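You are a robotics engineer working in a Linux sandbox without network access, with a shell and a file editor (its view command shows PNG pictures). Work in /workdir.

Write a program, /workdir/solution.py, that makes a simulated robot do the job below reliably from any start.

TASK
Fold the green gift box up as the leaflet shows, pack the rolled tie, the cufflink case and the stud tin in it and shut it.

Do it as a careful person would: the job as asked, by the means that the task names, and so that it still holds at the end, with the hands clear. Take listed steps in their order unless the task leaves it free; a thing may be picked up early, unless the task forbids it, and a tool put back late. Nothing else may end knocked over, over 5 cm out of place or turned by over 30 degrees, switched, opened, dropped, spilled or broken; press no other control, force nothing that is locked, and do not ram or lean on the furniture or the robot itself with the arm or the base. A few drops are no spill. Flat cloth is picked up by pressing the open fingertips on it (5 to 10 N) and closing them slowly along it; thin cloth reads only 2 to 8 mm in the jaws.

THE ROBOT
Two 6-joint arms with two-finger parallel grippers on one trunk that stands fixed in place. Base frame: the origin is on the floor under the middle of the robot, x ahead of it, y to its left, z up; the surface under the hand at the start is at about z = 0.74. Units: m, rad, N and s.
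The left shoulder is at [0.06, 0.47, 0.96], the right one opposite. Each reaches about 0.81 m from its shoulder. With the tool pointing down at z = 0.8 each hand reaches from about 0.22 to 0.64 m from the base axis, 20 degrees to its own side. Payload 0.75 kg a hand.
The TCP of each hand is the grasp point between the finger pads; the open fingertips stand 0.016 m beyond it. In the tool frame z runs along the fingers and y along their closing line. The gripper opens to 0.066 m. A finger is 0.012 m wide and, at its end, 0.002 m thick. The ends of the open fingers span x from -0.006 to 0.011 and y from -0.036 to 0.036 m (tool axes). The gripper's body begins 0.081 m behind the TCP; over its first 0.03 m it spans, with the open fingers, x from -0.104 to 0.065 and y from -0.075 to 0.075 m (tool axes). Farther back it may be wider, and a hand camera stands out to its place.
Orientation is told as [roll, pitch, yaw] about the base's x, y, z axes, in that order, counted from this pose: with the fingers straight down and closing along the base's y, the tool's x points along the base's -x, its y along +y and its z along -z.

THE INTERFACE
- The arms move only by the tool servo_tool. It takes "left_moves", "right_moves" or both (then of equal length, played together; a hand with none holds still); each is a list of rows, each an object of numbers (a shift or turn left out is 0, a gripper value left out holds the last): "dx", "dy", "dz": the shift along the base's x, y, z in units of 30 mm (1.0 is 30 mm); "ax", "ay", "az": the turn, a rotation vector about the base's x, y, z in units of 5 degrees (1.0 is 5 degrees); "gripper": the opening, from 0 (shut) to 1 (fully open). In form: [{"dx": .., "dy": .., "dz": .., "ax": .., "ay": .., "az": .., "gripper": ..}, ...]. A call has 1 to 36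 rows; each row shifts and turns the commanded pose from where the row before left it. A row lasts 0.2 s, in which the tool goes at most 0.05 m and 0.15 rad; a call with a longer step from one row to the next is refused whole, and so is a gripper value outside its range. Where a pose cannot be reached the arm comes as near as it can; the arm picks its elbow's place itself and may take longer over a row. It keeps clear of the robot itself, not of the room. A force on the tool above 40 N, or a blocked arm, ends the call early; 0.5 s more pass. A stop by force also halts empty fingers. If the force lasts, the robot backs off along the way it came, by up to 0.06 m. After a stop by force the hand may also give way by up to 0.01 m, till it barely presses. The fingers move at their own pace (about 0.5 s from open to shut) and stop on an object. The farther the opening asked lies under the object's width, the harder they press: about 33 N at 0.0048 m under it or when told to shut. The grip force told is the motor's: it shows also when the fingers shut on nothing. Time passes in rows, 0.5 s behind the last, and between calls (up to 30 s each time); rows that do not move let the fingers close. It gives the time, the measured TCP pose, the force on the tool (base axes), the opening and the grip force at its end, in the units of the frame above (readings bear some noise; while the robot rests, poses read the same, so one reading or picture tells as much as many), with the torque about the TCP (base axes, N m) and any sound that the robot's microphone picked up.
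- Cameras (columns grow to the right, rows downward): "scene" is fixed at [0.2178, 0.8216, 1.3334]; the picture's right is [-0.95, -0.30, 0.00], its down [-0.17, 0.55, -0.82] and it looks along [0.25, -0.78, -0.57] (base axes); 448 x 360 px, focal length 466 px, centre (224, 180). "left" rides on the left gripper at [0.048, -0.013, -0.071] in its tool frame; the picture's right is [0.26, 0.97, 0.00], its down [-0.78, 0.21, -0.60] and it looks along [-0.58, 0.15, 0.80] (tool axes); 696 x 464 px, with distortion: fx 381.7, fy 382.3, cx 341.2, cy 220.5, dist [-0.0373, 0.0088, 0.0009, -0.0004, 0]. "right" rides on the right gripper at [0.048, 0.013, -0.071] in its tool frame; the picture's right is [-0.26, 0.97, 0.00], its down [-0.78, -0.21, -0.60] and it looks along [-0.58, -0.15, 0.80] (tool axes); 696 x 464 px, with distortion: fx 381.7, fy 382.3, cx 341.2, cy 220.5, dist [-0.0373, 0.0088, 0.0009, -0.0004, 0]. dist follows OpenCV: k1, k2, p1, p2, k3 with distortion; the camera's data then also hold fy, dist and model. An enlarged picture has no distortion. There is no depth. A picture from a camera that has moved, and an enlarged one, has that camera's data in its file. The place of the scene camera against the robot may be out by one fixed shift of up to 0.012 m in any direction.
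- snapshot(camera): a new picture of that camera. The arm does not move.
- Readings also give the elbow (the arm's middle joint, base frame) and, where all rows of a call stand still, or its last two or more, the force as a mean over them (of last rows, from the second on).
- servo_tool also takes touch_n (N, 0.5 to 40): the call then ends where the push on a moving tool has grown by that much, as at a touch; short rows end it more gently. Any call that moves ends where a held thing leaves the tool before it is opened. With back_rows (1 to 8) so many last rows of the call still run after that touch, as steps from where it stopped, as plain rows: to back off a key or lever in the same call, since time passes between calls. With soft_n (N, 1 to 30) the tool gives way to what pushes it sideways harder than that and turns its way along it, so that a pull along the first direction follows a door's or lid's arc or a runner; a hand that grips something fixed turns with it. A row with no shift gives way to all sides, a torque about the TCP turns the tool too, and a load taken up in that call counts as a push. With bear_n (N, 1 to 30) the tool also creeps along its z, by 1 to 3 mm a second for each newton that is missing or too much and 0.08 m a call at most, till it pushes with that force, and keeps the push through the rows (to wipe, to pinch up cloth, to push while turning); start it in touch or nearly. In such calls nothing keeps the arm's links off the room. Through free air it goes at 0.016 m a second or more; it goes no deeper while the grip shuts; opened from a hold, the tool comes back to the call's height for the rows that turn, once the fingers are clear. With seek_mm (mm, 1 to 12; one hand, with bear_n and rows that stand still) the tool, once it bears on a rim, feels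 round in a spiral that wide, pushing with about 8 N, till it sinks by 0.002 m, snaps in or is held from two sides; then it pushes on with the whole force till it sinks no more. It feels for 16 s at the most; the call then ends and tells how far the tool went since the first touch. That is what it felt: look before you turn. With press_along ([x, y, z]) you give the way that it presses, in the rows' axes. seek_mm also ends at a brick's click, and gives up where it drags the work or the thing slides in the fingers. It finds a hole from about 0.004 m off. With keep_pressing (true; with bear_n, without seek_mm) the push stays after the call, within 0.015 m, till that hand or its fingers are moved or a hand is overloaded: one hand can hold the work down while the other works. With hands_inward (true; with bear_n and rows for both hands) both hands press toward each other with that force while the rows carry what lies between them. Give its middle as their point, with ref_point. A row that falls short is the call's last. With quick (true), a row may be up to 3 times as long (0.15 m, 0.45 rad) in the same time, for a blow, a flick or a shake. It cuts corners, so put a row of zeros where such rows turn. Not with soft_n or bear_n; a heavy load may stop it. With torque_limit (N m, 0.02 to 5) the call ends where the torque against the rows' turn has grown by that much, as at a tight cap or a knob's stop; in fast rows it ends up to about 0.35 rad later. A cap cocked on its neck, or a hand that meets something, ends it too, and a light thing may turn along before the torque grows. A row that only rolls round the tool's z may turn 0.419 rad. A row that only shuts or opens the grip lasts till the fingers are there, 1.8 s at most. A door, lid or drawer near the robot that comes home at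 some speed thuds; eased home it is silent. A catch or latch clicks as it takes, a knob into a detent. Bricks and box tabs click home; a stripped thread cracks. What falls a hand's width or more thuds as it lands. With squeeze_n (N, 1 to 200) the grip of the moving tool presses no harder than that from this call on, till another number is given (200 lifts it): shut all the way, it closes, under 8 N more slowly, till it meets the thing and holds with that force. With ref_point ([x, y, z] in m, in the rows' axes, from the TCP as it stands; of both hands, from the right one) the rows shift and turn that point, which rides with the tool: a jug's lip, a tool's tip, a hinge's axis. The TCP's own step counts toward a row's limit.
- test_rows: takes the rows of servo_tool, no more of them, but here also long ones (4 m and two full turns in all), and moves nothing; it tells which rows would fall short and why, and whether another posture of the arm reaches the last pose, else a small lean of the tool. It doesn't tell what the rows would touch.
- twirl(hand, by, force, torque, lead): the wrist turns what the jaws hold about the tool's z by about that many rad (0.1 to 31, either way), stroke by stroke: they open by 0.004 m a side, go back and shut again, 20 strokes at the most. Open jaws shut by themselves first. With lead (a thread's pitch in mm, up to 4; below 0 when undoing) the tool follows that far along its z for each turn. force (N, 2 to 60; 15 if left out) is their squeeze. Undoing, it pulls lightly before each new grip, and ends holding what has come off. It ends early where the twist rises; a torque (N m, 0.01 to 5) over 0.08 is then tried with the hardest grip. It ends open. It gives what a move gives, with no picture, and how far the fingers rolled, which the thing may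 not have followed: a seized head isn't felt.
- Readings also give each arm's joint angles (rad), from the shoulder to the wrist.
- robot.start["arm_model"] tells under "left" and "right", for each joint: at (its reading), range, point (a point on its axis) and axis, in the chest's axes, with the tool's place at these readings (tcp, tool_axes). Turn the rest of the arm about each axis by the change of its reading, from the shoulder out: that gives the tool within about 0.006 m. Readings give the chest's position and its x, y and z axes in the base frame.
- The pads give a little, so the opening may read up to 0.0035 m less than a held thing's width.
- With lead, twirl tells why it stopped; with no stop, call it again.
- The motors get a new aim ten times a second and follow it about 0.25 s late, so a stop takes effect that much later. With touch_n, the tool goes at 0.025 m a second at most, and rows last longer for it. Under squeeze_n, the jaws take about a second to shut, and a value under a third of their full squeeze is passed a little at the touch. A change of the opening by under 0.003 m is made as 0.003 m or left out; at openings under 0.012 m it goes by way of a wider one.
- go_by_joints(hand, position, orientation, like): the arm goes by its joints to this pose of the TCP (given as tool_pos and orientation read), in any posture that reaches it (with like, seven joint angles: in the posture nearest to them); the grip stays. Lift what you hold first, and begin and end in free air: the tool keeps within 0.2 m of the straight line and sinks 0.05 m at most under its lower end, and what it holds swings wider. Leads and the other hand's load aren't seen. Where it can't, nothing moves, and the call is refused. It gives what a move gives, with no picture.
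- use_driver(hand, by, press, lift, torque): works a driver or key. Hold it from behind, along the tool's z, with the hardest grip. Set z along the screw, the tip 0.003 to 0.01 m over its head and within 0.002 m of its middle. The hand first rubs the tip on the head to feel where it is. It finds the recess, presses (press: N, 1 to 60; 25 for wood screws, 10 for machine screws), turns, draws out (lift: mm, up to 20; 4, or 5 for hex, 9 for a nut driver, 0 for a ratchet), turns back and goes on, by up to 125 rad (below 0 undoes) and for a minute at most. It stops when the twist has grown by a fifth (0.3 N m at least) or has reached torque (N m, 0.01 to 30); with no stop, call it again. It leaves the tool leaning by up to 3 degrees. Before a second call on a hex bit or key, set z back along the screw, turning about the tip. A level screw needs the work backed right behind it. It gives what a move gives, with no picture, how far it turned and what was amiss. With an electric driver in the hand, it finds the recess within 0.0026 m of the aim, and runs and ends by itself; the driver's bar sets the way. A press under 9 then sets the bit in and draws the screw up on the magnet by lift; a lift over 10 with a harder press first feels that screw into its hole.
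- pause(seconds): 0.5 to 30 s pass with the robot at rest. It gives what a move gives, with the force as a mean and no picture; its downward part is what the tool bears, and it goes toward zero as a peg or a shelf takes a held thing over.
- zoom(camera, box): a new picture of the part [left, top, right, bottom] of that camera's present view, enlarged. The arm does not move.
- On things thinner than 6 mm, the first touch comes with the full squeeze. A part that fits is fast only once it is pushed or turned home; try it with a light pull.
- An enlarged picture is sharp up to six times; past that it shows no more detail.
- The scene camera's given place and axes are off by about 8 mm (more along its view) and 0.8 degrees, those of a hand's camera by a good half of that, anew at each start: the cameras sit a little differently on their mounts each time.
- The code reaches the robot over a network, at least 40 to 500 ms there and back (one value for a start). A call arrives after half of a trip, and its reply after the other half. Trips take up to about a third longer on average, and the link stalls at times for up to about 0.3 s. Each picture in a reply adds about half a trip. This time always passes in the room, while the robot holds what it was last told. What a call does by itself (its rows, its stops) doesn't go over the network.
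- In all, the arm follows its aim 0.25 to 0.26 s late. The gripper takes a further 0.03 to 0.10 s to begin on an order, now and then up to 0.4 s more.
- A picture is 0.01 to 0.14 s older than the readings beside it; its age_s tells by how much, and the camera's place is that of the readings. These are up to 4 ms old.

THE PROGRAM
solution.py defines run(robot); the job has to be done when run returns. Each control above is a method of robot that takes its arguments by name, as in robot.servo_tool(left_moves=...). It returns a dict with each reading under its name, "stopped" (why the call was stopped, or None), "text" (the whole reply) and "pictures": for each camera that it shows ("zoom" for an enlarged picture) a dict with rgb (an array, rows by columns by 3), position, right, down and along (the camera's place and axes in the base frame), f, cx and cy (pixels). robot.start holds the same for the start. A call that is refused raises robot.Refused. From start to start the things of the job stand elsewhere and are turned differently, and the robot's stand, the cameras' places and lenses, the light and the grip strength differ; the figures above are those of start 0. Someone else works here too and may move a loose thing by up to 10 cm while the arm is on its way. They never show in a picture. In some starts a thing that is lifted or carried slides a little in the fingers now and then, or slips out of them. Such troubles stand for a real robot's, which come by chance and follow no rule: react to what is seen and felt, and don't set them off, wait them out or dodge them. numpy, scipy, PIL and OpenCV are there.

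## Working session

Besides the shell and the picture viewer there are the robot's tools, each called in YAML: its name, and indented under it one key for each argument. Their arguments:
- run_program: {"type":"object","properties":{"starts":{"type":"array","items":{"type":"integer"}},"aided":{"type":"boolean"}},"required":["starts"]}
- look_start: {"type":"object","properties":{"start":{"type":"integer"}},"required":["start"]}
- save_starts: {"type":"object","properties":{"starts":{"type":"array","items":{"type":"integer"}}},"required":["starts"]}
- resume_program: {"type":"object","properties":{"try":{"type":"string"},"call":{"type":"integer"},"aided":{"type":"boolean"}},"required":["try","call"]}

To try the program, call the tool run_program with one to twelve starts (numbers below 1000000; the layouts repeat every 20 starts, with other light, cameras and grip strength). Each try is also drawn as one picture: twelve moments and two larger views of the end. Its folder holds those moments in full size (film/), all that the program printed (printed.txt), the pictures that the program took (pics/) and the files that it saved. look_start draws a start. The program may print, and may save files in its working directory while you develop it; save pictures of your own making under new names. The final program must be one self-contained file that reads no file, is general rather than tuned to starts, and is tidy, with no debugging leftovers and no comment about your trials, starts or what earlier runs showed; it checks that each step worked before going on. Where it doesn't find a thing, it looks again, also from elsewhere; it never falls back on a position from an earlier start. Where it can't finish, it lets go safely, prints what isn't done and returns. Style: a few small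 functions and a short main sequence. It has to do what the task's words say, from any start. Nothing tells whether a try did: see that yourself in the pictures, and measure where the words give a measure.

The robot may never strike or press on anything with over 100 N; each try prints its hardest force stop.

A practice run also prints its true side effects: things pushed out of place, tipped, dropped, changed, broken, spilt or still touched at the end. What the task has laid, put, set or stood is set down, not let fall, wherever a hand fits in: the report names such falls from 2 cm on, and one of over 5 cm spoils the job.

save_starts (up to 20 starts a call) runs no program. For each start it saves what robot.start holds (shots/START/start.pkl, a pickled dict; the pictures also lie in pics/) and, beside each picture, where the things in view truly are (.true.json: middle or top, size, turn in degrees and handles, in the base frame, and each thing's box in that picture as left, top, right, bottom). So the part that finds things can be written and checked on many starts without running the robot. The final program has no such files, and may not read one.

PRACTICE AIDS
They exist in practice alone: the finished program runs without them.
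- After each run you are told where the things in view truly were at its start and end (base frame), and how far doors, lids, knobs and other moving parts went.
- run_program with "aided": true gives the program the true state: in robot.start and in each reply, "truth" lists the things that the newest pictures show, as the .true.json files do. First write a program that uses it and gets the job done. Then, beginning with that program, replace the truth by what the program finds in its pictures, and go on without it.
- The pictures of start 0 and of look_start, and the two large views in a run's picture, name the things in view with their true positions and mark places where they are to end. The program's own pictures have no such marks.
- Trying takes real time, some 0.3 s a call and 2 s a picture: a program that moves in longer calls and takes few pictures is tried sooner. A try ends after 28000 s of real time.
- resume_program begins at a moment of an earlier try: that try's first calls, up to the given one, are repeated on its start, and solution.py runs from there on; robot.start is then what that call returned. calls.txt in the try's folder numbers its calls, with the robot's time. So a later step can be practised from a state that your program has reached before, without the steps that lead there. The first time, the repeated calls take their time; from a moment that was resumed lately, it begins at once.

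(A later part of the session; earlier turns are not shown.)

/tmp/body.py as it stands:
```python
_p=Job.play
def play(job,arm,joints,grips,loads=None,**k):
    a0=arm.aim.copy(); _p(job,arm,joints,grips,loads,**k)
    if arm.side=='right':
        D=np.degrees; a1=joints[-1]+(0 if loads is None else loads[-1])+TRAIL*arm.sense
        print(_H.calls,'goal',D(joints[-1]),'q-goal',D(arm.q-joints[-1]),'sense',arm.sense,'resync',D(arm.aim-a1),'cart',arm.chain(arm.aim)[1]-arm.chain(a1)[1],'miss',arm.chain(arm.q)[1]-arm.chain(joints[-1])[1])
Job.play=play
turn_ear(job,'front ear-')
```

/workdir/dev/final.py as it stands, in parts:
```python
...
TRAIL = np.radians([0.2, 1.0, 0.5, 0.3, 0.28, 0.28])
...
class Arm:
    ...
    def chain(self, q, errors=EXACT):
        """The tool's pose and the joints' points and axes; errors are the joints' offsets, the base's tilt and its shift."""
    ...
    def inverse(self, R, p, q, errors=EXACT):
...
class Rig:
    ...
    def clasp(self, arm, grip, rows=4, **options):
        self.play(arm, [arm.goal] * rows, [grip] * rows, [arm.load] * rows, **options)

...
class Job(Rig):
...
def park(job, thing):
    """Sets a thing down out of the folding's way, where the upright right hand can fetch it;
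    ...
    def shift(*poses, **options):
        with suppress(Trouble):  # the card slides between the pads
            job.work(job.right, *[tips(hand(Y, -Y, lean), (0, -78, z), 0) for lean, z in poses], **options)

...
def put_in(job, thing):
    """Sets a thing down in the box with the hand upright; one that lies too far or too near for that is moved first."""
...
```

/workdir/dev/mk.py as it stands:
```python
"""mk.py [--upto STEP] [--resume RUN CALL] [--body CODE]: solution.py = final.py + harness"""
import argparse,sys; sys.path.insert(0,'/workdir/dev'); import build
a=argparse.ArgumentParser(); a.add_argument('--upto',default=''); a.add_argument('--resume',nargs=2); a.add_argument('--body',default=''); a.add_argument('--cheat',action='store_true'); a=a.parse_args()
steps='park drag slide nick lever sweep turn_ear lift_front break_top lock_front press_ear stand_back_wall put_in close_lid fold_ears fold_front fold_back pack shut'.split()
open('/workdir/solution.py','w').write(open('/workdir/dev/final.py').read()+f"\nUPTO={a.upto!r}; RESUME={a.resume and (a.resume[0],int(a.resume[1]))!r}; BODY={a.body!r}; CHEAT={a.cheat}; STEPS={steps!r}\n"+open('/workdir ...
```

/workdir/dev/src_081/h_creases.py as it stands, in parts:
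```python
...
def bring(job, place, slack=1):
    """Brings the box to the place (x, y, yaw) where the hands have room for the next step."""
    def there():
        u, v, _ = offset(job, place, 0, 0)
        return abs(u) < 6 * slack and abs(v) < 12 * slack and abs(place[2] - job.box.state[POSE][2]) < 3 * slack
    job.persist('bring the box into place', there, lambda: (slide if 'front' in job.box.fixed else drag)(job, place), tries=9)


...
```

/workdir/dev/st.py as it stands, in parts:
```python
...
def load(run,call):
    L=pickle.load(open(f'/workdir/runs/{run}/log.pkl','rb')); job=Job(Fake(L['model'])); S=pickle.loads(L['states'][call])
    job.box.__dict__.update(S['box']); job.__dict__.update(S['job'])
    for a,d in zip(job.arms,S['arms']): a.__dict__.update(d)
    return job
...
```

```bash
cd /workdir; cat > /tmp/e.py <<'EOF'
import sys; sys.path.insert(0,'dev'); from ed import sub
sub('b','''        if np.abs(arm.aim - arm.q).max() > 0.3:
            arm.aim = arm.inverse(*last, arm.q)[0]
            arm.goal = arm.aim - TRAIL * arm.sense - arm.load
        elif not arm.load.any():
            arm.aim = np.where((arm.q - before) * arm.sense > 0.006, arm.q + TRAIL * arm.sense, arm.aim)
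            arm.goal = arm.aim - TRAIL * arm.sense
''','''        arm.catch_up(before)
''',
'''    def pose(self, q=None):''','''    def catch_up(self, before):
        """Works out from the readings where the motors now aim: a joint that has run freely trails its aim by its friction."""
        ran = (self.q - before) * self.sense > 0.006
        if np.abs(self.aim - self.q).max() > 0.3:  # the arm has chosen another posture
            self.aim = self.inverse(*self.chain(self.aim)[:2], self.q)[0]
        elif ran.any() and not self.load.any():
            self.aim = self.q + np.where(ran, TRAIL * self.sense, np.clip(self.aim - self.q, -TRAIL, TRAIL))
        self.goal = self.aim - TRAIL * self.sense - self.load

    def pose(self, q=None):''')
sub('g','''    job.clasp(arm, 0, squeeze_n=12)
    if abs(arm.width - thing.width) > 9:
''','''    job.clasp(arm, 0, squeeze_n=12)
    held = lambda: abs(arm.width - thing.width) < 9
    if not held():
''','        if arm.width > 15:\n','        if held():\n',
'lambda: park(job, thing))','lambda: park(job, thing), tries=8)')
sub('j','lambda: put_in(job, thing))','lambda: put_in(job, thing), tries=8)')
sub('i','''    shift((0, 9))
    job.clasp(job.right, 30, squeeze_n=30)''','''    shift((0, 11))
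    job.clasp(job.right, 30, squeeze_n=10)''')
EOF
python3 /tmp/e.py; python3 dev/mk.py --resume 081_start57 279 --body "$(cat /tmp/body.py)"; cat dev/src/e_things.py
```

```text
# ---------------------------------------------------------------- seeing the things

def ring(radius):
    return [(radius * cos(a), radius * sin(a)) for a in range(0, 360, 20)]


Thing = namedtuple('Thing', 'name outline width height colour berth closing')
TIE = Thing('rolled tie', ring(25), 50, 34, lambda r, g, b, k: (r > 1.12 * k * g + 0.04) & (b > 0.85 * g), (-42, 15), Y)
CASE = Thing('cufflink case', mirrored([(29, -22), (31, -20), (31, 20), (29, 22)]), 44, 26,
             lambda r, g, b, k: (b > 1.08 * k * np.maximum(r, g) + 0.005) & (r < 0.5), (42, 18), Y)
TIN = Thing('stud tin', ring(23), 46, 22, lambda r, g, b, k: (b * k < 0.78 * g) & (r > g) & (r > 0.3), (-2, -34), X)
THINGS = TIE, CASE, TIN


def overlap(a, b):
    common = cv2.intersectConvexConvex(a, b)[0]
    return common / (cv2.contourArea(a) + cv2.contourArea(b) - common)


def patches(thing, photo):
    """The outlines of what has a thing's colour, judged both leniently and strictly."""
    for strictness in 1, 1.28:
        mask = thing.colour(*np.moveaxis(photo.rgb, 2, 0), strictness).astype(np.uint8)
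        mask = cv2.morphologyEx(cv2.morphologyEx(mask, cv2.MORPH_OPEN, np.ones((3, 3))), cv2.MORPH_CLOSE, np.ones((9, 9)))
        yield from cv2.findContours(mask, cv2.RETR_EXTERNAL, cv2.CHAIN_APPROX_SIMPLE)[0]


def find_thing(thing, photo, camera):
    """The patch of the thing's colour that has its shape best: (how well, the middle of its foot, its yaw)."""
    body = np.array([(x, y, z) for x, y in thing.outline for z in (0, thing.height)])
    best = 0, None, None
    for patch in patches(thing, photo):
        seen = cv2.convexHull(patch).astype(np.float32)
        if cv2.contourArea(seen) < 300:
            continue
        for yaw in range(0, 180 if thing is CASE else 1, 3):
            foot = ground_under(photo, camera, seen, thing.height / 2)
            if not (150 < foot[0] < 760 and abs(foot[1]) < 560):
                break
            silhouette = lambda: cv2.convexHull(photo.pixels(camera, foot + body @ about(UP, yaw).T).astype(np.float32))
            foot = 2 * foot - ground_under(photo, camera, silhouette(), thing.height / 2)
            best = max(best, (overlap(seen, silhouette()), foot, yaw), key=lambda found: found[0])
    return best


def ground_under(photo, camera, polygon, height):
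    """The spot of the table under the point, at that height, which shows in the middle of a polygon."""
    m = cv2.moments(polygon)
    ray = photo.rays(camera, [[m['m10'] / m['m00'], m['m01'] / m['m00']]])[0]
    return camera[1] + ray * (TABLE + height - camera[1][2]) / min(ray[2], -1e-3) - UP * height
```

resume_program:
  try: "081_start57"
  call: 279
  aided: true

```text
start 57: the program ran to its end; ended at 758 s after 21 calls; force stops 0; side effects: none; picture: runs/083_start57/film.png
truly, at the start (base frame, m): green gift box middle [0.424, 0.057, 0.741], turned -27.0 degrees; rolled tie middle [0.582, -0.137, 0.757], turned 149.0 degrees; green gift box inside top [0.424, 0.058, 0.743], turned -27.0 degrees; cufflink case middle [0.634, -0.302, 0.753], turned -48.0 degrees; stud tin middle [0.429, -0.207, 0.751], turned -61.0 degrees; green gift box left side middle [0.321, 0.11, 0.741], turned to 0.0 degrees (shut 90.0, open 0.0); green gift box left front ear middle [0.272, 0.015, 0.741], turned to -0.0 degrees (shut 90.0, open 0.0); green gift box front wall middle [0.375, -0.037, 0.741], turned to -0.0 degrees (shut 90.0, open 0.0); green gift box left back ear middle [0.37, 0.204, 0.741], turned to 0.0 degrees (shut 90.0, open 0.0); green gift box wall top middle [0.362, -0.061, 0.741], turned to -0.0 degrees (shut 90.0, open 0.0); green gift box back wall middle [0.472, 0.151, 0.741], turned to -0.0 degrees (shut 90.0, open 0.0); green gift box inner wall middle [0.35, -0.085, 0.741], turned to 0.0 degrees (shut 90.0, open 0.0); green gift box right side middle [0.526, 0.003, 0.741], turned to 0.0 degrees (shut 90.0, open 0.0); green gift box right front ear middle [0.477, -0.092, 0.741], turned to -0.0 degrees (shut 90.0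, open 0.0); green gift box right back ear middle [0.575, 0.097, 0.741], turned to 0.0 degrees (shut 90.0, open 0.0); green gift box left lid wing middle [0.427, 0.291, 0.741], turned to 0.0 degrees (shut 90.0, open 0.0)
truly, at the end (base frame, m): green gift box middle [0.384, 0.04, 0.742], turned 4.0 degrees; rolled tie middle [0.508, -0.3, 0.757], turned 110.0 degrees; green gift box inside top [0.384, 0.042, 0.743], turned 4.0 degrees; cufflink case middle [0.428, -0.294, 0.753], turned 2.0 degrees; stud tin middle [0.32, -0.296, 0.751], turned -106.0 degrees; green gift box left front ear middle [0.323, -0.047, 0.77], turned to 81.9 degrees (shut 90.0, open 0.0); green gift box right back ear middle [0.481, 0.15, 0.765], turned to -19.0 degrees (shut 90.0, open 0.0); green gift box right lid wing middle [0.475, 0.256, 0.742], turned to 0.1 degrees (shut 90.0, open 0.0); green gift box left side middle [0.289, 0.033, 0.766], turned to 81.2 degrees (shut 90.0, open 0.0); green gift box lid middle [0.37, 0.246, 0.741], turned to 0.8 degrees (shut 90.0, open 0.0); green gift box front wall middle [0.391, -0.066, 0.742], turned to 0.8 degrees (shut 90.0, open 0.0); green gift box wall top middle [0.393, -0.093, 0.742], turned to 0.4 degrees (shut 90.0, open 0.0); green gift box inner wall middle [0.394, -0.12, 0.743], turned to 1.0 degrees (shut 90.0, open 0.0); green gift box back wall middle [0.377, 0.145, 0.742], turned to -1.1 degrees (shut 90.0, open 0.0); green gift box lid flap middle [0.364, 0.341, 0.742], turned to 0.1 degrees (shut 90.0, open 0.0); green gift box left back ear middle [0.31, 0.117, 0.77], turned to 81.3 degrees (shut 90.0, open 0.0)
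truly, parts that move: green gift box left side turns from 90 (shut) to 0 (open) degrees: 0 at the start, 0 to 84.2 on the way, 81.2 at the end; green gift box left front ear turns from 90 (shut) to 0 (open) degrees: -0 at the start, -35 to 154 on the way, 81.9 at the end; green gift box front wall turns from 90 (shut) to 0 (open) degrees: -0 at the start, -1.8 to 0.8 on the way, 0.8 at the end; green gift box left back ear turns from 90 (shut) to 0 (open) degrees: 0 at the start, 0 to 81.3 on the way, 81.3 at the end; green gift box wall top turns from 90 (shut) to 0 (open) degrees: -0 at the start, -0 to 0.4 on the way, 0.4 at the end; green gift box back wall turns from 90 (shut) to 0 (open) degrees: -0 at the start, -1.2 to 0.4 on the way, -1.1 at the end; green gift box inner wall turns from 90 (shut) to 0 (open) degrees: 0 at the start, 0 to 1 on the way, 1 at the end; green gift box right side turns from 90 (shut) to 0 (open) degrees: 0 at the start, 0 to 80.9 on the way, 80.9 at the end
```

```bash
cd /workdir; cat runs/083_start57/out.txt | cut -c1-260
```

```text
turn_ear front ear- t=696
281 goal [ 59.5  27.   88.7  -2.8  67.8 143.1] q-goal [ 0.2  1.5 -1.   0.1  1.4  0.2] sense [ 1.  1.  1.  1. -1.  1.] resync [ 0.2  1.5 -1.   0.1  1.4  0.2] cart [-2.7 -0.5 -7.3] miss [-2.6 -0.3 -7.3]
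282 goal [ 59.6  35.3  92.3  -2.7  55.8 143.1] q-goal [-0.2 -0.2  0.5  0.2 -0.2 -0.1] sense [-1.  1.  1.  1. -1. -1.] resync [-0.2 -0.2  0.5  0.  -0.2 -0.1] cart [ 0.2 -2.3 -0.4] miss [-0.2 -2.1 -0.5]
289 goal [ 58.2  36.5  89.9  -2.7  57.  141.7] q-goal [ 0.1 -0.   0.2  0.2 -0.4 -0.2] sense [-1.  1. -1.  1.  1. -1.] resync [ 0.1 -0.   0.2  0.  -0.4 -0.2] cart [-0.9  0.8 -0.5] miss [-1.3  1.1 -0.5]
290 goal [ 61.5  47.8  67.9  -2.8  67.8 -12.9] q-goal [-0.4  2.5 -4.2  1.3  4.8 -0.6] sense [ 1.  1.  1.  1.  1. -1.] resync [-0.4  2.5 -4.2  1.3  4.8 -0.6] cart [-0.9 -0.6 -2.9] miss [-0.8 -0.7 -3.1]
291 goal [56.9 40.8 74.2 -2.7 68.5 60.5] q-goal [ 0.6  1.6 -2.5 -2.3  3.   1.3] sense [-1. -1. -1. -1.  1.  1.] resync [ 0.6  1.6 -1.5 -2.3  2.4  1.3] cart [ 0.7 -4.1 -5.8] miss [ 2.7 -1.1 -1.1]
292 goal [57.5 38.5 68.5 -5.  78.5 61.5] q-goal [-0.   0.9 -2.3 -0.   1.1 -0.3] sense [-1. -1. -1. -1.  1. -1.] resync [ 0.   0.9 -2.3  0.   1.1 -0.3] cart [3.2 4.9 3.5] miss [3.4 4.9 3.3]
296 goal [ 55.7  25.3  54.3  -2.8 103.8 -15.7] q-goal [-1.   3.1 -5.3  2.5  3.5 -0. ] sense [-1. -1. -1.  1.  1. -1.] resync [-1.   3.1 -5.3  2.5  3.5 -0. ] cart [3.  5.3 1. ] miss [3.1 5.4 0.9]
299 goal [ 54.7  28.5  49.1  -0.3 107.3 -15.7] q-goal [-0.  -0.2 -0.   0.   0.  -0. ] sense [-1. -1. -1.  1.  1. -1.] resync [0. 0. 0. 0. 0. 0.] cart [0. 0. 0.] miss [-0.1 -0.3  1.5]
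    look 0.93 [300] err [1.3 6.6 1. ] | [384.  40.   4.] s-=81 s+=81 fe-=82 fe+=-19 be-=81 be+=-19 F=1 I=1 B=-1 L=1 w-=1 | 
END t=756 calls 300 wall 57 from 10:08:39 cpu 4 [384.  40.   4.] s-=81 s+=81 fe-=82 fe+=-19 be-=81 be+=-19 F=1 I=1 B=-1 L=1 w-=1 [('rolled tie', [0.508, -0.3, 0.757]), ('cufflink case', [0.428, -0.294, 0.753]), ('stud tin', [0.32, -0.296, 0.751])]
```

```bash
cd /workdir; sed -i 's/(job, place), tries=9)/(job, place), tries=12)/' dev/src/h_creases.py; python3 dev/mk.py; rm -rf dev/src_084; cp -r dev/src dev/src_084; cat dev/src/c_card.py dev/src/d_sight.py
```

```text
# ---------------------------------------------------------------- the card

def mirrored(half):
    return half + [(-u, v) for u, v in half[::-1]]


def blank_panels():
    """name: (parent, a point of the crease, the way from the crease to the free edge, convex outline)"""
    panels = {
        'floor': (None, (0, -81.5), (0, 1), mirrored([(91.5, -81.5), (91.5, 81.5)])),
        'front': ('floor', (0, -81.5), (0, -1), mirrored([(91.5, -129.7), (91.5, -81.5)])),
        'top': ('front', (0, -129.7), (0, -1), mirrored([(88.5, -136.5), (88.5, -129.7)])),
        'inner': ('top', (0, -136.5), (0, -1), mirrored([(85.6, -183.2), (88.5, -136.5)])),
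        'back': ('floor', (0, 81.5), (0, 1), mirrored([(91.5, 81.5), (91.5, 129.5)])),
        'lid': ('back', (0, 129.5), (0, 1), mirrored([(87.5, 129.5), (87.5, 282.8)])),
        'flap': ('lid', (0, 282.8), (0, 1), mirrored([(82, 282.8), (70.3, 322.2)]))}
    for s, n in ((-1, '-'), (1, '+')):
        for name, parent, point, way, outline in (
                ('side', 'floor', (91.5, 0), (1, 0), [(91.5, -80), (139.5, -80), (139.5, 78.3), (91.5, 78.3)]),
                ('front ear', 'side' + n, (0, -78.3), (0, -1),
                 [(94.7, -78.3), (94.7, -138.8), (127.4, -138.8), (137.5, -119), (137.5, -78.3)]),
                ('back ear', 'side' + n, (0, 78.3), (0, 1),
                 [(94.7, 78.3), (94.7, 133), (127.5, 133), (137.5, 113), (137.5, 78.3)]),
                ('wing', 'lid', (86.9, 0), (1, 0),
                 [(86.9, 135), (98.6, 139.1), (110, 150), (119.3, 164.4), (126.8, 179.5), (126.8, 260.6), (86.9, 276)]),
                ('tab', 'inner', (0, -183.2), (0, -1), [(32, -183.2), (34, -186.1), (65, -186.1), (67, -183.2)])):
            panels[name + n] = (parent, (s * point[0], point[1]), (s * way[0], way[1]), [(s * u, v) for u, v in outline])
    return panels


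PANELS = blank_panels()
NAMES = list(PANELS)


def offspring(name):
    """A panel and all that hang on it."""
    return [name] + [each for child in NAMES if PANELS[child][0] == name for each in offspring(child)]


def panel_frames(angles):
    """The turns and shifts that take each panel from its flat place to where the crease angles put it."""
    frames = {None: (np.eye(3), np.zeros(3))}
    for (name, (parent, point, way, _)), angle in zip(PANELS.items(), angles):
        R, hinge = about(np.array([way[1], -way[0], 0]), angle), np.array([*point, THICK / 2])
        frames[name] = frames[parent][0] @ R, frames[parent][0] @ (hinge - R @ hinge) + frames[parent][1]
    return [np.array([frames[name][k] for name in NAMES]) for k in (0, 1)]


def placed(frames, panel, points):
    return np.einsum('nij,nj->ni', frames[0][panel], points) + frames[1][panel]


def slab(name):
    """A panel as the planes that bound it, and which of them are printed green rather than cut."""
    corners = np.array(PANELS[name][3], float)
    ends = np.roll(corners, -1, 0)
    normals = (ends - corners) @ np.array([[0, -1], [1, 0]])
    normals *= (np.sign(((corners - corners.mean(0)) * normals).sum(1)) / np.linalg.norm(normals, axis=1))[:, None]
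    creased = [(np.abs((corners - point) @ way) < 2) & (np.abs((ends - point) @ way) < 2)
               for other, (parent, point, way, _) in PANELS.items() if name in (other, parent) and 'tab' not in other]
    return (np.vstack([np.c_[normals, 0 * normals[:, 0]], UP, -UP]), np.r_[(normals * corners).sum(1), THICK, 0],
            np.r_[np.any(creased + [np.zeros(len(corners), bool)], 0), True, True])


def rim_samples(spacing=5.0):
    """Points along both rims and the middle of every panel's edges: (panel, point, way along the edge)."""
    rows = []
    for i, name in enumerate(NAMES):
        corners = np.array(PANELS[name][3], float)
        for a, b in zip(corners, np.roll(corners, -1, 0)):
            n = int(np.linalg.norm(b - a) / spacing)
            rows += [[i, *(a + (b - a) * (k + 0.5) / n), z, *unit(b - a), 0] for k in range(n) for z in (0, THICK / 2, THICK)]
    rows = np.array(rows)
    return rows[:, 0].astype(int), rows[:, 1:4], rows[:, 4:]


def face_samples(spacing=20):
    """Points spread over the panels: (panel, point)."""
    grid = np.array([(u, v, THICK / 2) for u in range(-130, 131, spacing) for v in range(-175, 320, spacing)])
    panel, spot = np.nonzero([(grid @ normals.T < offsets).all(1) for normals, offsets, _ in SLABS])
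    return panel, grid[spot]


SLABS = [slab(name) for name in NAMES]
RIM_PANEL, RIM_POINT, RIM_ALONG = rim_samples()
FACE_PANEL, FACE_POINT = face_samples()


def cast(frames, origin, rays):
    """How far each ray goes till it meets the card, and whether the card is green there."""
    depth, green = np.full(len(rays), np.inf), np.zeros(len(rays), bool)
    for R, t, (normals, offsets, printed) in zip(*frames, SLABS):
        rate = normals @ R.T @ rays.T + 1e-12
        at = (offsets + 0.1 - normals @ R.T @ (origin - t))[:, None] / rate
        entering = np.where(rate < 0, at, -np.inf)
        near = entering.max(0)
        hit = np.flatnonzero((near < np.where(rate > 0, at, np.inf).min(0)) & (near > 0) & (near < depth))
        depth[hit], green[hit] = near[hit], printed[entering[:, hit].argmax(0)]
    return depth, green
# ---------------------------------------------------------------- seeing the box

class Photo:
    """An undistorted, white-balanced picture, with the joint angles that it was taken at."""

    def __init__(self, picture, arm=None):
        self.arm, self.q = arm, arm and arm.q
        self.K = np.array([[picture['f'], 0, picture['cx'] - 0.5],
                           [0, picture.get('fy', picture['f']), picture['cy'] - 0.5], [0, 0, 1]])
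        rgb = cv2.undistort(np.asarray(picture['rgb']), self.K, np.array(picture.get('dist', np.zeros(5)), float))
        rgb = cv2.GaussianBlur(rgb.astype(np.float32), (0, 0), 0.8)
        low = rgb.min(2)
        pale = (low > 0.7 * np.percentile(low, 98)) & (low > 0.6 * rgb.max(2))
        self.rgb = rgb / np.median(rgb[pale] if pale.sum() > 500 else rgb.reshape(-1, 3), 0)
        self.red, self.green = self.rgb[..., 0], self.rgb[..., 1] - self.rgb[..., 0]
        self.card = np.where(self.green > 0.2 * self.red + 0.025, 1, np.where(self.red > 0.4, -1, 0)).astype(np.float32)
        axes = np.array([picture['right'], picture['down'], picture['along']]).T
        self.given = Rotation.from_matrix(axes).as_matrix(), 1000 * np.array(picture['position'])

    def pixels(self, camera, points):
        seen = (points - camera[1]) @ camera[0]
        return (seen / np.maximum(seen[..., 2:], 1.0) @ self.K.T)[..., :2]

    def rays(self, camera, pixels):
        return np.c_[pixels, np.ones(len(pixels))] @ np.linalg.inv(self.K).T @ camera[0].T

    @staticmethod
    def sample(image, pixels):
        return cv2.remap(image, np.clip(pixels, -9, 9999).astype(np.float32), None, cv2.INTER_LINEAR)


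def expected_edges(photo, camera, frames, ids):
    """Those of the rim samples where green should end (a step), or where a cut edge should show as a tan line
    on green (a ridge): their ids, pixels, normals away from the green, and whether they are ridges."""
    points = placed(frames, RIM_PANEL[ids], RIM_POINT[ids])
    px, depth = photo.pixels(camera, points), (points - camera[1]) @ camera[0][:, 2]
    keep = (depth > 30) & (px > 5).all(1) & (px < np.array(photo.red.shape[::-1]) - 6).all(1)
    keep[keep] = cast(frames, camera[1], photo.rays(camera, px[keep]))[0] > depth[keep] - 1
    ids, px, depth = ids[keep], px[keep], depth[keep]
    along = photo.pixels(camera, placed(frames, RIM_PANEL[ids], RIM_POINT[ids] + RIM_ALONG[ids])) - px
    normal = along[:, ::-1] * [1, -1] / (np.linalg.norm(along, axis=1)[:, None] + 1e-9)
    across = np.multiply.outer([-4.5, -0.4, 0.4, 4.5], normal * (photo.K[0, 0] / depth)[:, None])
    a, b, c, d = cast(frames, camera[1], photo.rays(camera, (px + across).reshape(-1, 2)))[1].reshape(4, -1)
    middle = RIM_POINT[ids, 2] == THICK / 2
    side = np.where(middle, a & d & ~b & ~c, (a & b & ~c & ~d).astype(int) - (d & c & ~b & ~a))
    keep = side != 0
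    return ids[keep], px[keep], (normal * side[:, None])[keep], middle[keep]


def edge_strength(photo, px, normal, ridge, reach):
    """How clearly each expected edge shows, pixel by pixel from -reach to reach along its normal, and whether
    something dark hides the place."""
    line = px[:, None] + normal[:, None] * np.arange(-reach - 4.0, reach + 5)[:, None]
    green, red = photo.sample(photo.green, line), photo.sample(photo.red, line)
    k = np.arange(4, 2 * reach + 5)
    step = (green[:, k - 1] + green[:, k - 2] - green[:, k + 1] - green[:, k + 2]) / 2
    step *= (green[:, k - 3] > 0.2 * red[:, k - 3] + 0.025) & (green[:, k + 3] < 0.06) & (red[:, k + 3] > 0.3)
    tint = green / (red + 0.15)
    line = 0.6 * ((tint[:, k - 3] + tint[:, k + 3]) / 2 - tint[:, k]) * (np.minimum(tint[:, k - 4], tint[:, k + 4]) > 0.15)
    hidden = ((red < 0.3) & (tint < 0.15))[:, [reach, reach + 8]].any(1)
    return np.where(ridge[:, None], line, step), hidden


def find_edges(photo, camera, frames, reach):
    """The expected edges that show within reach: (ids, where they show, normals), and the share that shows."""
    ids, px, normal, ridge = expected_edges(photo, camera, frames, np.arange(len(RIM_PANEL)))
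    if not len(ids):
        return ids, px, normal, 0
    strength, hidden = edge_strength(photo, px, normal, ridge, reach + 1)
    before, here, after = strength[:, :-2], strength[:, 1:-1], strength[:, 2:]
    peak = (here >= before) & (here > after) & (here > CLEAR_EDGE)
    shift = np.arange(-reach, reach + 1) + 0.5 * (before - after) / np.minimum(before - 2 * here + after, -1e-9)
    shift = shift[np.arange(len(ids)), np.where(peak, np.abs(shift), np.inf).argmin(1)]
    found = peak.any(1)
    return ids[found], (px + normal * shift[:, None])[found], normal[found], found.sum() / (np.sum(found | ~hidden) + 10)


CLEAR_EDGE = 0.06
ARM_DOUBT = np.tile([0.03] * 6 + [0.009] * 2 + [3.0] * 3 + [0.007] * 3 + [4.0, 4.0, 8.0], 2)
ARMS, POSE, ANGLES = slice(0, 34), slice(34, 37), slice(37, None)
WOBBLE = np.array([0.001] * 3 + [0.3] * 3)


class Sight:
    """What the pictures tell: for each arm its errors and those of its camera's mount, then the
    place of the box (x, y, yaw) and the angles of its creases."""

    def __init__(self, arms):
        self.arms = arms
        self.state = np.zeros(ANGLES.start + len(NAMES))
        self.doubt = np.diag(ARM_DOUBT ** 2)
        self.fixed = {'floor', 'tab-', 'tab+'}

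    def __getitem__(self, name):
        return self.state[ANGLES][NAMES.index(name)]

    def __setitem__(self, name, angle):
        self.state[ANGLES][NAMES.index(name)] = angle

    @property
    def axes(self):
        return about(UP, self.state[POSE][2])

    def at(self, u, v, z):
        return np.array([*self.state[POSE][:2], TABLE]) + self.axes @ [u, v, z]

    def share_of(self, arm):
        return np.arange(ARMS.stop).reshape(2, -1)[self.arms.index(arm)]

    def rim(self):
        """Points along all the card's edges, in the box's frame."""
        return placed(panel_frames(self.state[ANGLES]), RIM_PANEL, RIM_POINT)

    def camera(self, photo, state=None, wobble=np.zeros(6)):
        """Where a picture's camera truly was."""
        if photo.arm is None:
            return photo.given
        errors = (self.state if state is None else state)[self.share_of(photo.arm)]
        (R0, p0), (R1, p1) = photo.arm.chain(photo.q)[:2], photo.arm.chain(photo.q, errors[:11])[:2]
        R, p = R1 @ R0.T @ photo.given[0], p1 + R1 @ R0.T @ (photo.given[1] - p0)
        return R @ turn(errors[11:14] + wobble[:3]), p + R @ (errors[14:] + wobble[3:])

    def view(self, photo, state, wobble=np.zeros(6)):
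        """The camera and the panels in the box's frame."""
        (R, p), (x, y, yaw) = self.camera(photo, state, wobble), state[POSE]
        back = about(UP, -yaw)
        return (back @ R, back @ (p - [x, y, TABLE])), panel_frames(state[ANGLES])

    def locate(self, photos, spans):
        """Tries places of the box round the present one, for the one that lies best on the green."""
        points = placed(panel_frames(self.state[ANGLES]), FACE_PANEL, FACE_POINT)
        grid = [here + np.arange(-span, span + 1, step) for here, span, step in zip(self.state[POSE], spans, (10, 10, 4))]
        places = np.array([(x, y, TABLE) for x in grid[0] for y in grid[1]])
        scores = np.zeros((len(grid[2]), len(places)))
        for photo in photos:
            camera, card = self.camera(photo), cv2.GaussianBlur(photo.card, (0, 0), 3)
            for score, yaw in zip(scores, grid[2]):
                score += photo.sample(card, photo.pixels(camera, places[:, None] + points @ about(UP, yaw).T)).sum(1)
        i, j = np.unravel_index(scores.argmax(), scores.shape)
        self.state[POSE] = *places[j, :2], grid[2][i]

    def search(self, photos, name):
        """Tries angles of a crease, for the one at which the edges beyond it show best."""
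        angles, scores = np.r_[self[name], np.arange(-51 if 'ear' in name else 0, 93 if name == 'back' else 125, 3)], []
        ids = np.flatnonzero(np.isin(RIM_PANEL, [NAMES.index(each) for each in offspring(name)]))
        for self[name] in angles:
            scores.append(self.evidence(photos, ids) - 3 * bool(scores))
        self[name] = angles[np.argmax(scores)]

    def evidence(self, photos, ids=np.arange(len(RIM_PANEL))):
        """The count of the expected edges that show, less those that are missing."""
        total = 0
        for photo in photos:
            _, px, normal, ridge = expected_edges(photo, *self.view(photo, self.state), ids)
            if len(px):
                strength, hidden = edge_strength(photo, px, normal, ridge, 2)
                total += np.sum(np.clip(strength.max(1) / CLEAR_EDGE - 1, -0.8, 1) * ~hidden)
        return total

    def misses(self, photo, state, wobble, edges):
        ids, px, normal, _ = edges
        camera, frames = self.view(photo, state, wobble)
        return ((photo.pixels(camera, placed(frames, RIM_PANEL[ids], RIM_POINT[ids])) - px) * normal).sum(1)

    def fit(self, photos, reaches, calibrate=False):
        """Moves the state till the card's edges lie on those in the pictures; gives the share of them that show."""
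        n, bent = len(self.state), [abs(self[name]) > 1.5 for name in NAMES]
        loose = [0 if calibrate or name in self.fixed else 8 if b else 1 for name, b in zip(NAMES, bent)]
        scale = np.r_[ARM_DOUBT * calibrate, 100, 100, 30, loose, np.tile(WOBBLE, len(photos))]
        start, moved = np.r_[self.state, np.zeros(6 * len(photos))], np.zeros(len(scale))
        prior = np.eye(len(scale))
        prior[ARMS, ARMS] = np.linalg.inv(self.doubt / np.outer(ARM_DOUBT, ARM_DOUBT))
        for reach in reaches:
            prior[n:, n:] = np.eye(len(scale) - n) / max(1, reach / 3) ** 2
            H, slope, shares = prior.copy(), prior @ moved, []
            for i, photo in enumerate(photos):
                now, own = start + moved * scale, slice(n + 6 * i, n + 6 * i + 6)
                edges = find_edges(photo, *self.view(photo, now[:n], now[own]), reach)
                shares.append(edges[3])
                miss, J = self.misses(photo, now[:n], now[own], edges), np.zeros((len(edges[0]), len(scale)))
                for k in np.r_[self.share_of(photo.arm), ARMS.stop:n, own]:
                    if scale[k]:
                        nudged = now + 1e-3 * scale * (np.arange(len(scale)) == k)
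                        J[:, k] = (self.misses(photo, nudged[:n], nudged[own], edges) - miss) / 1e-3
                weight = 0.25 / (max(reach / 4, 0.6) ** 2 + miss ** 2)
                H, slope = H + J.T @ (J * weight[:, None]), slope + J.T @ (weight * miss)
            moved -= np.linalg.solve(H, slope)
        self.state = (start + moved * scale)[:n]
        if calibrate:
            self.doubt = np.linalg.inv(H)[ARMS, ARMS] * np.outer(ARM_DOUBT, ARM_DOUBT)
            for arm in self.arms:
                arm.errors = self.state[self.share_of(arm)][:11]
        return shares
```

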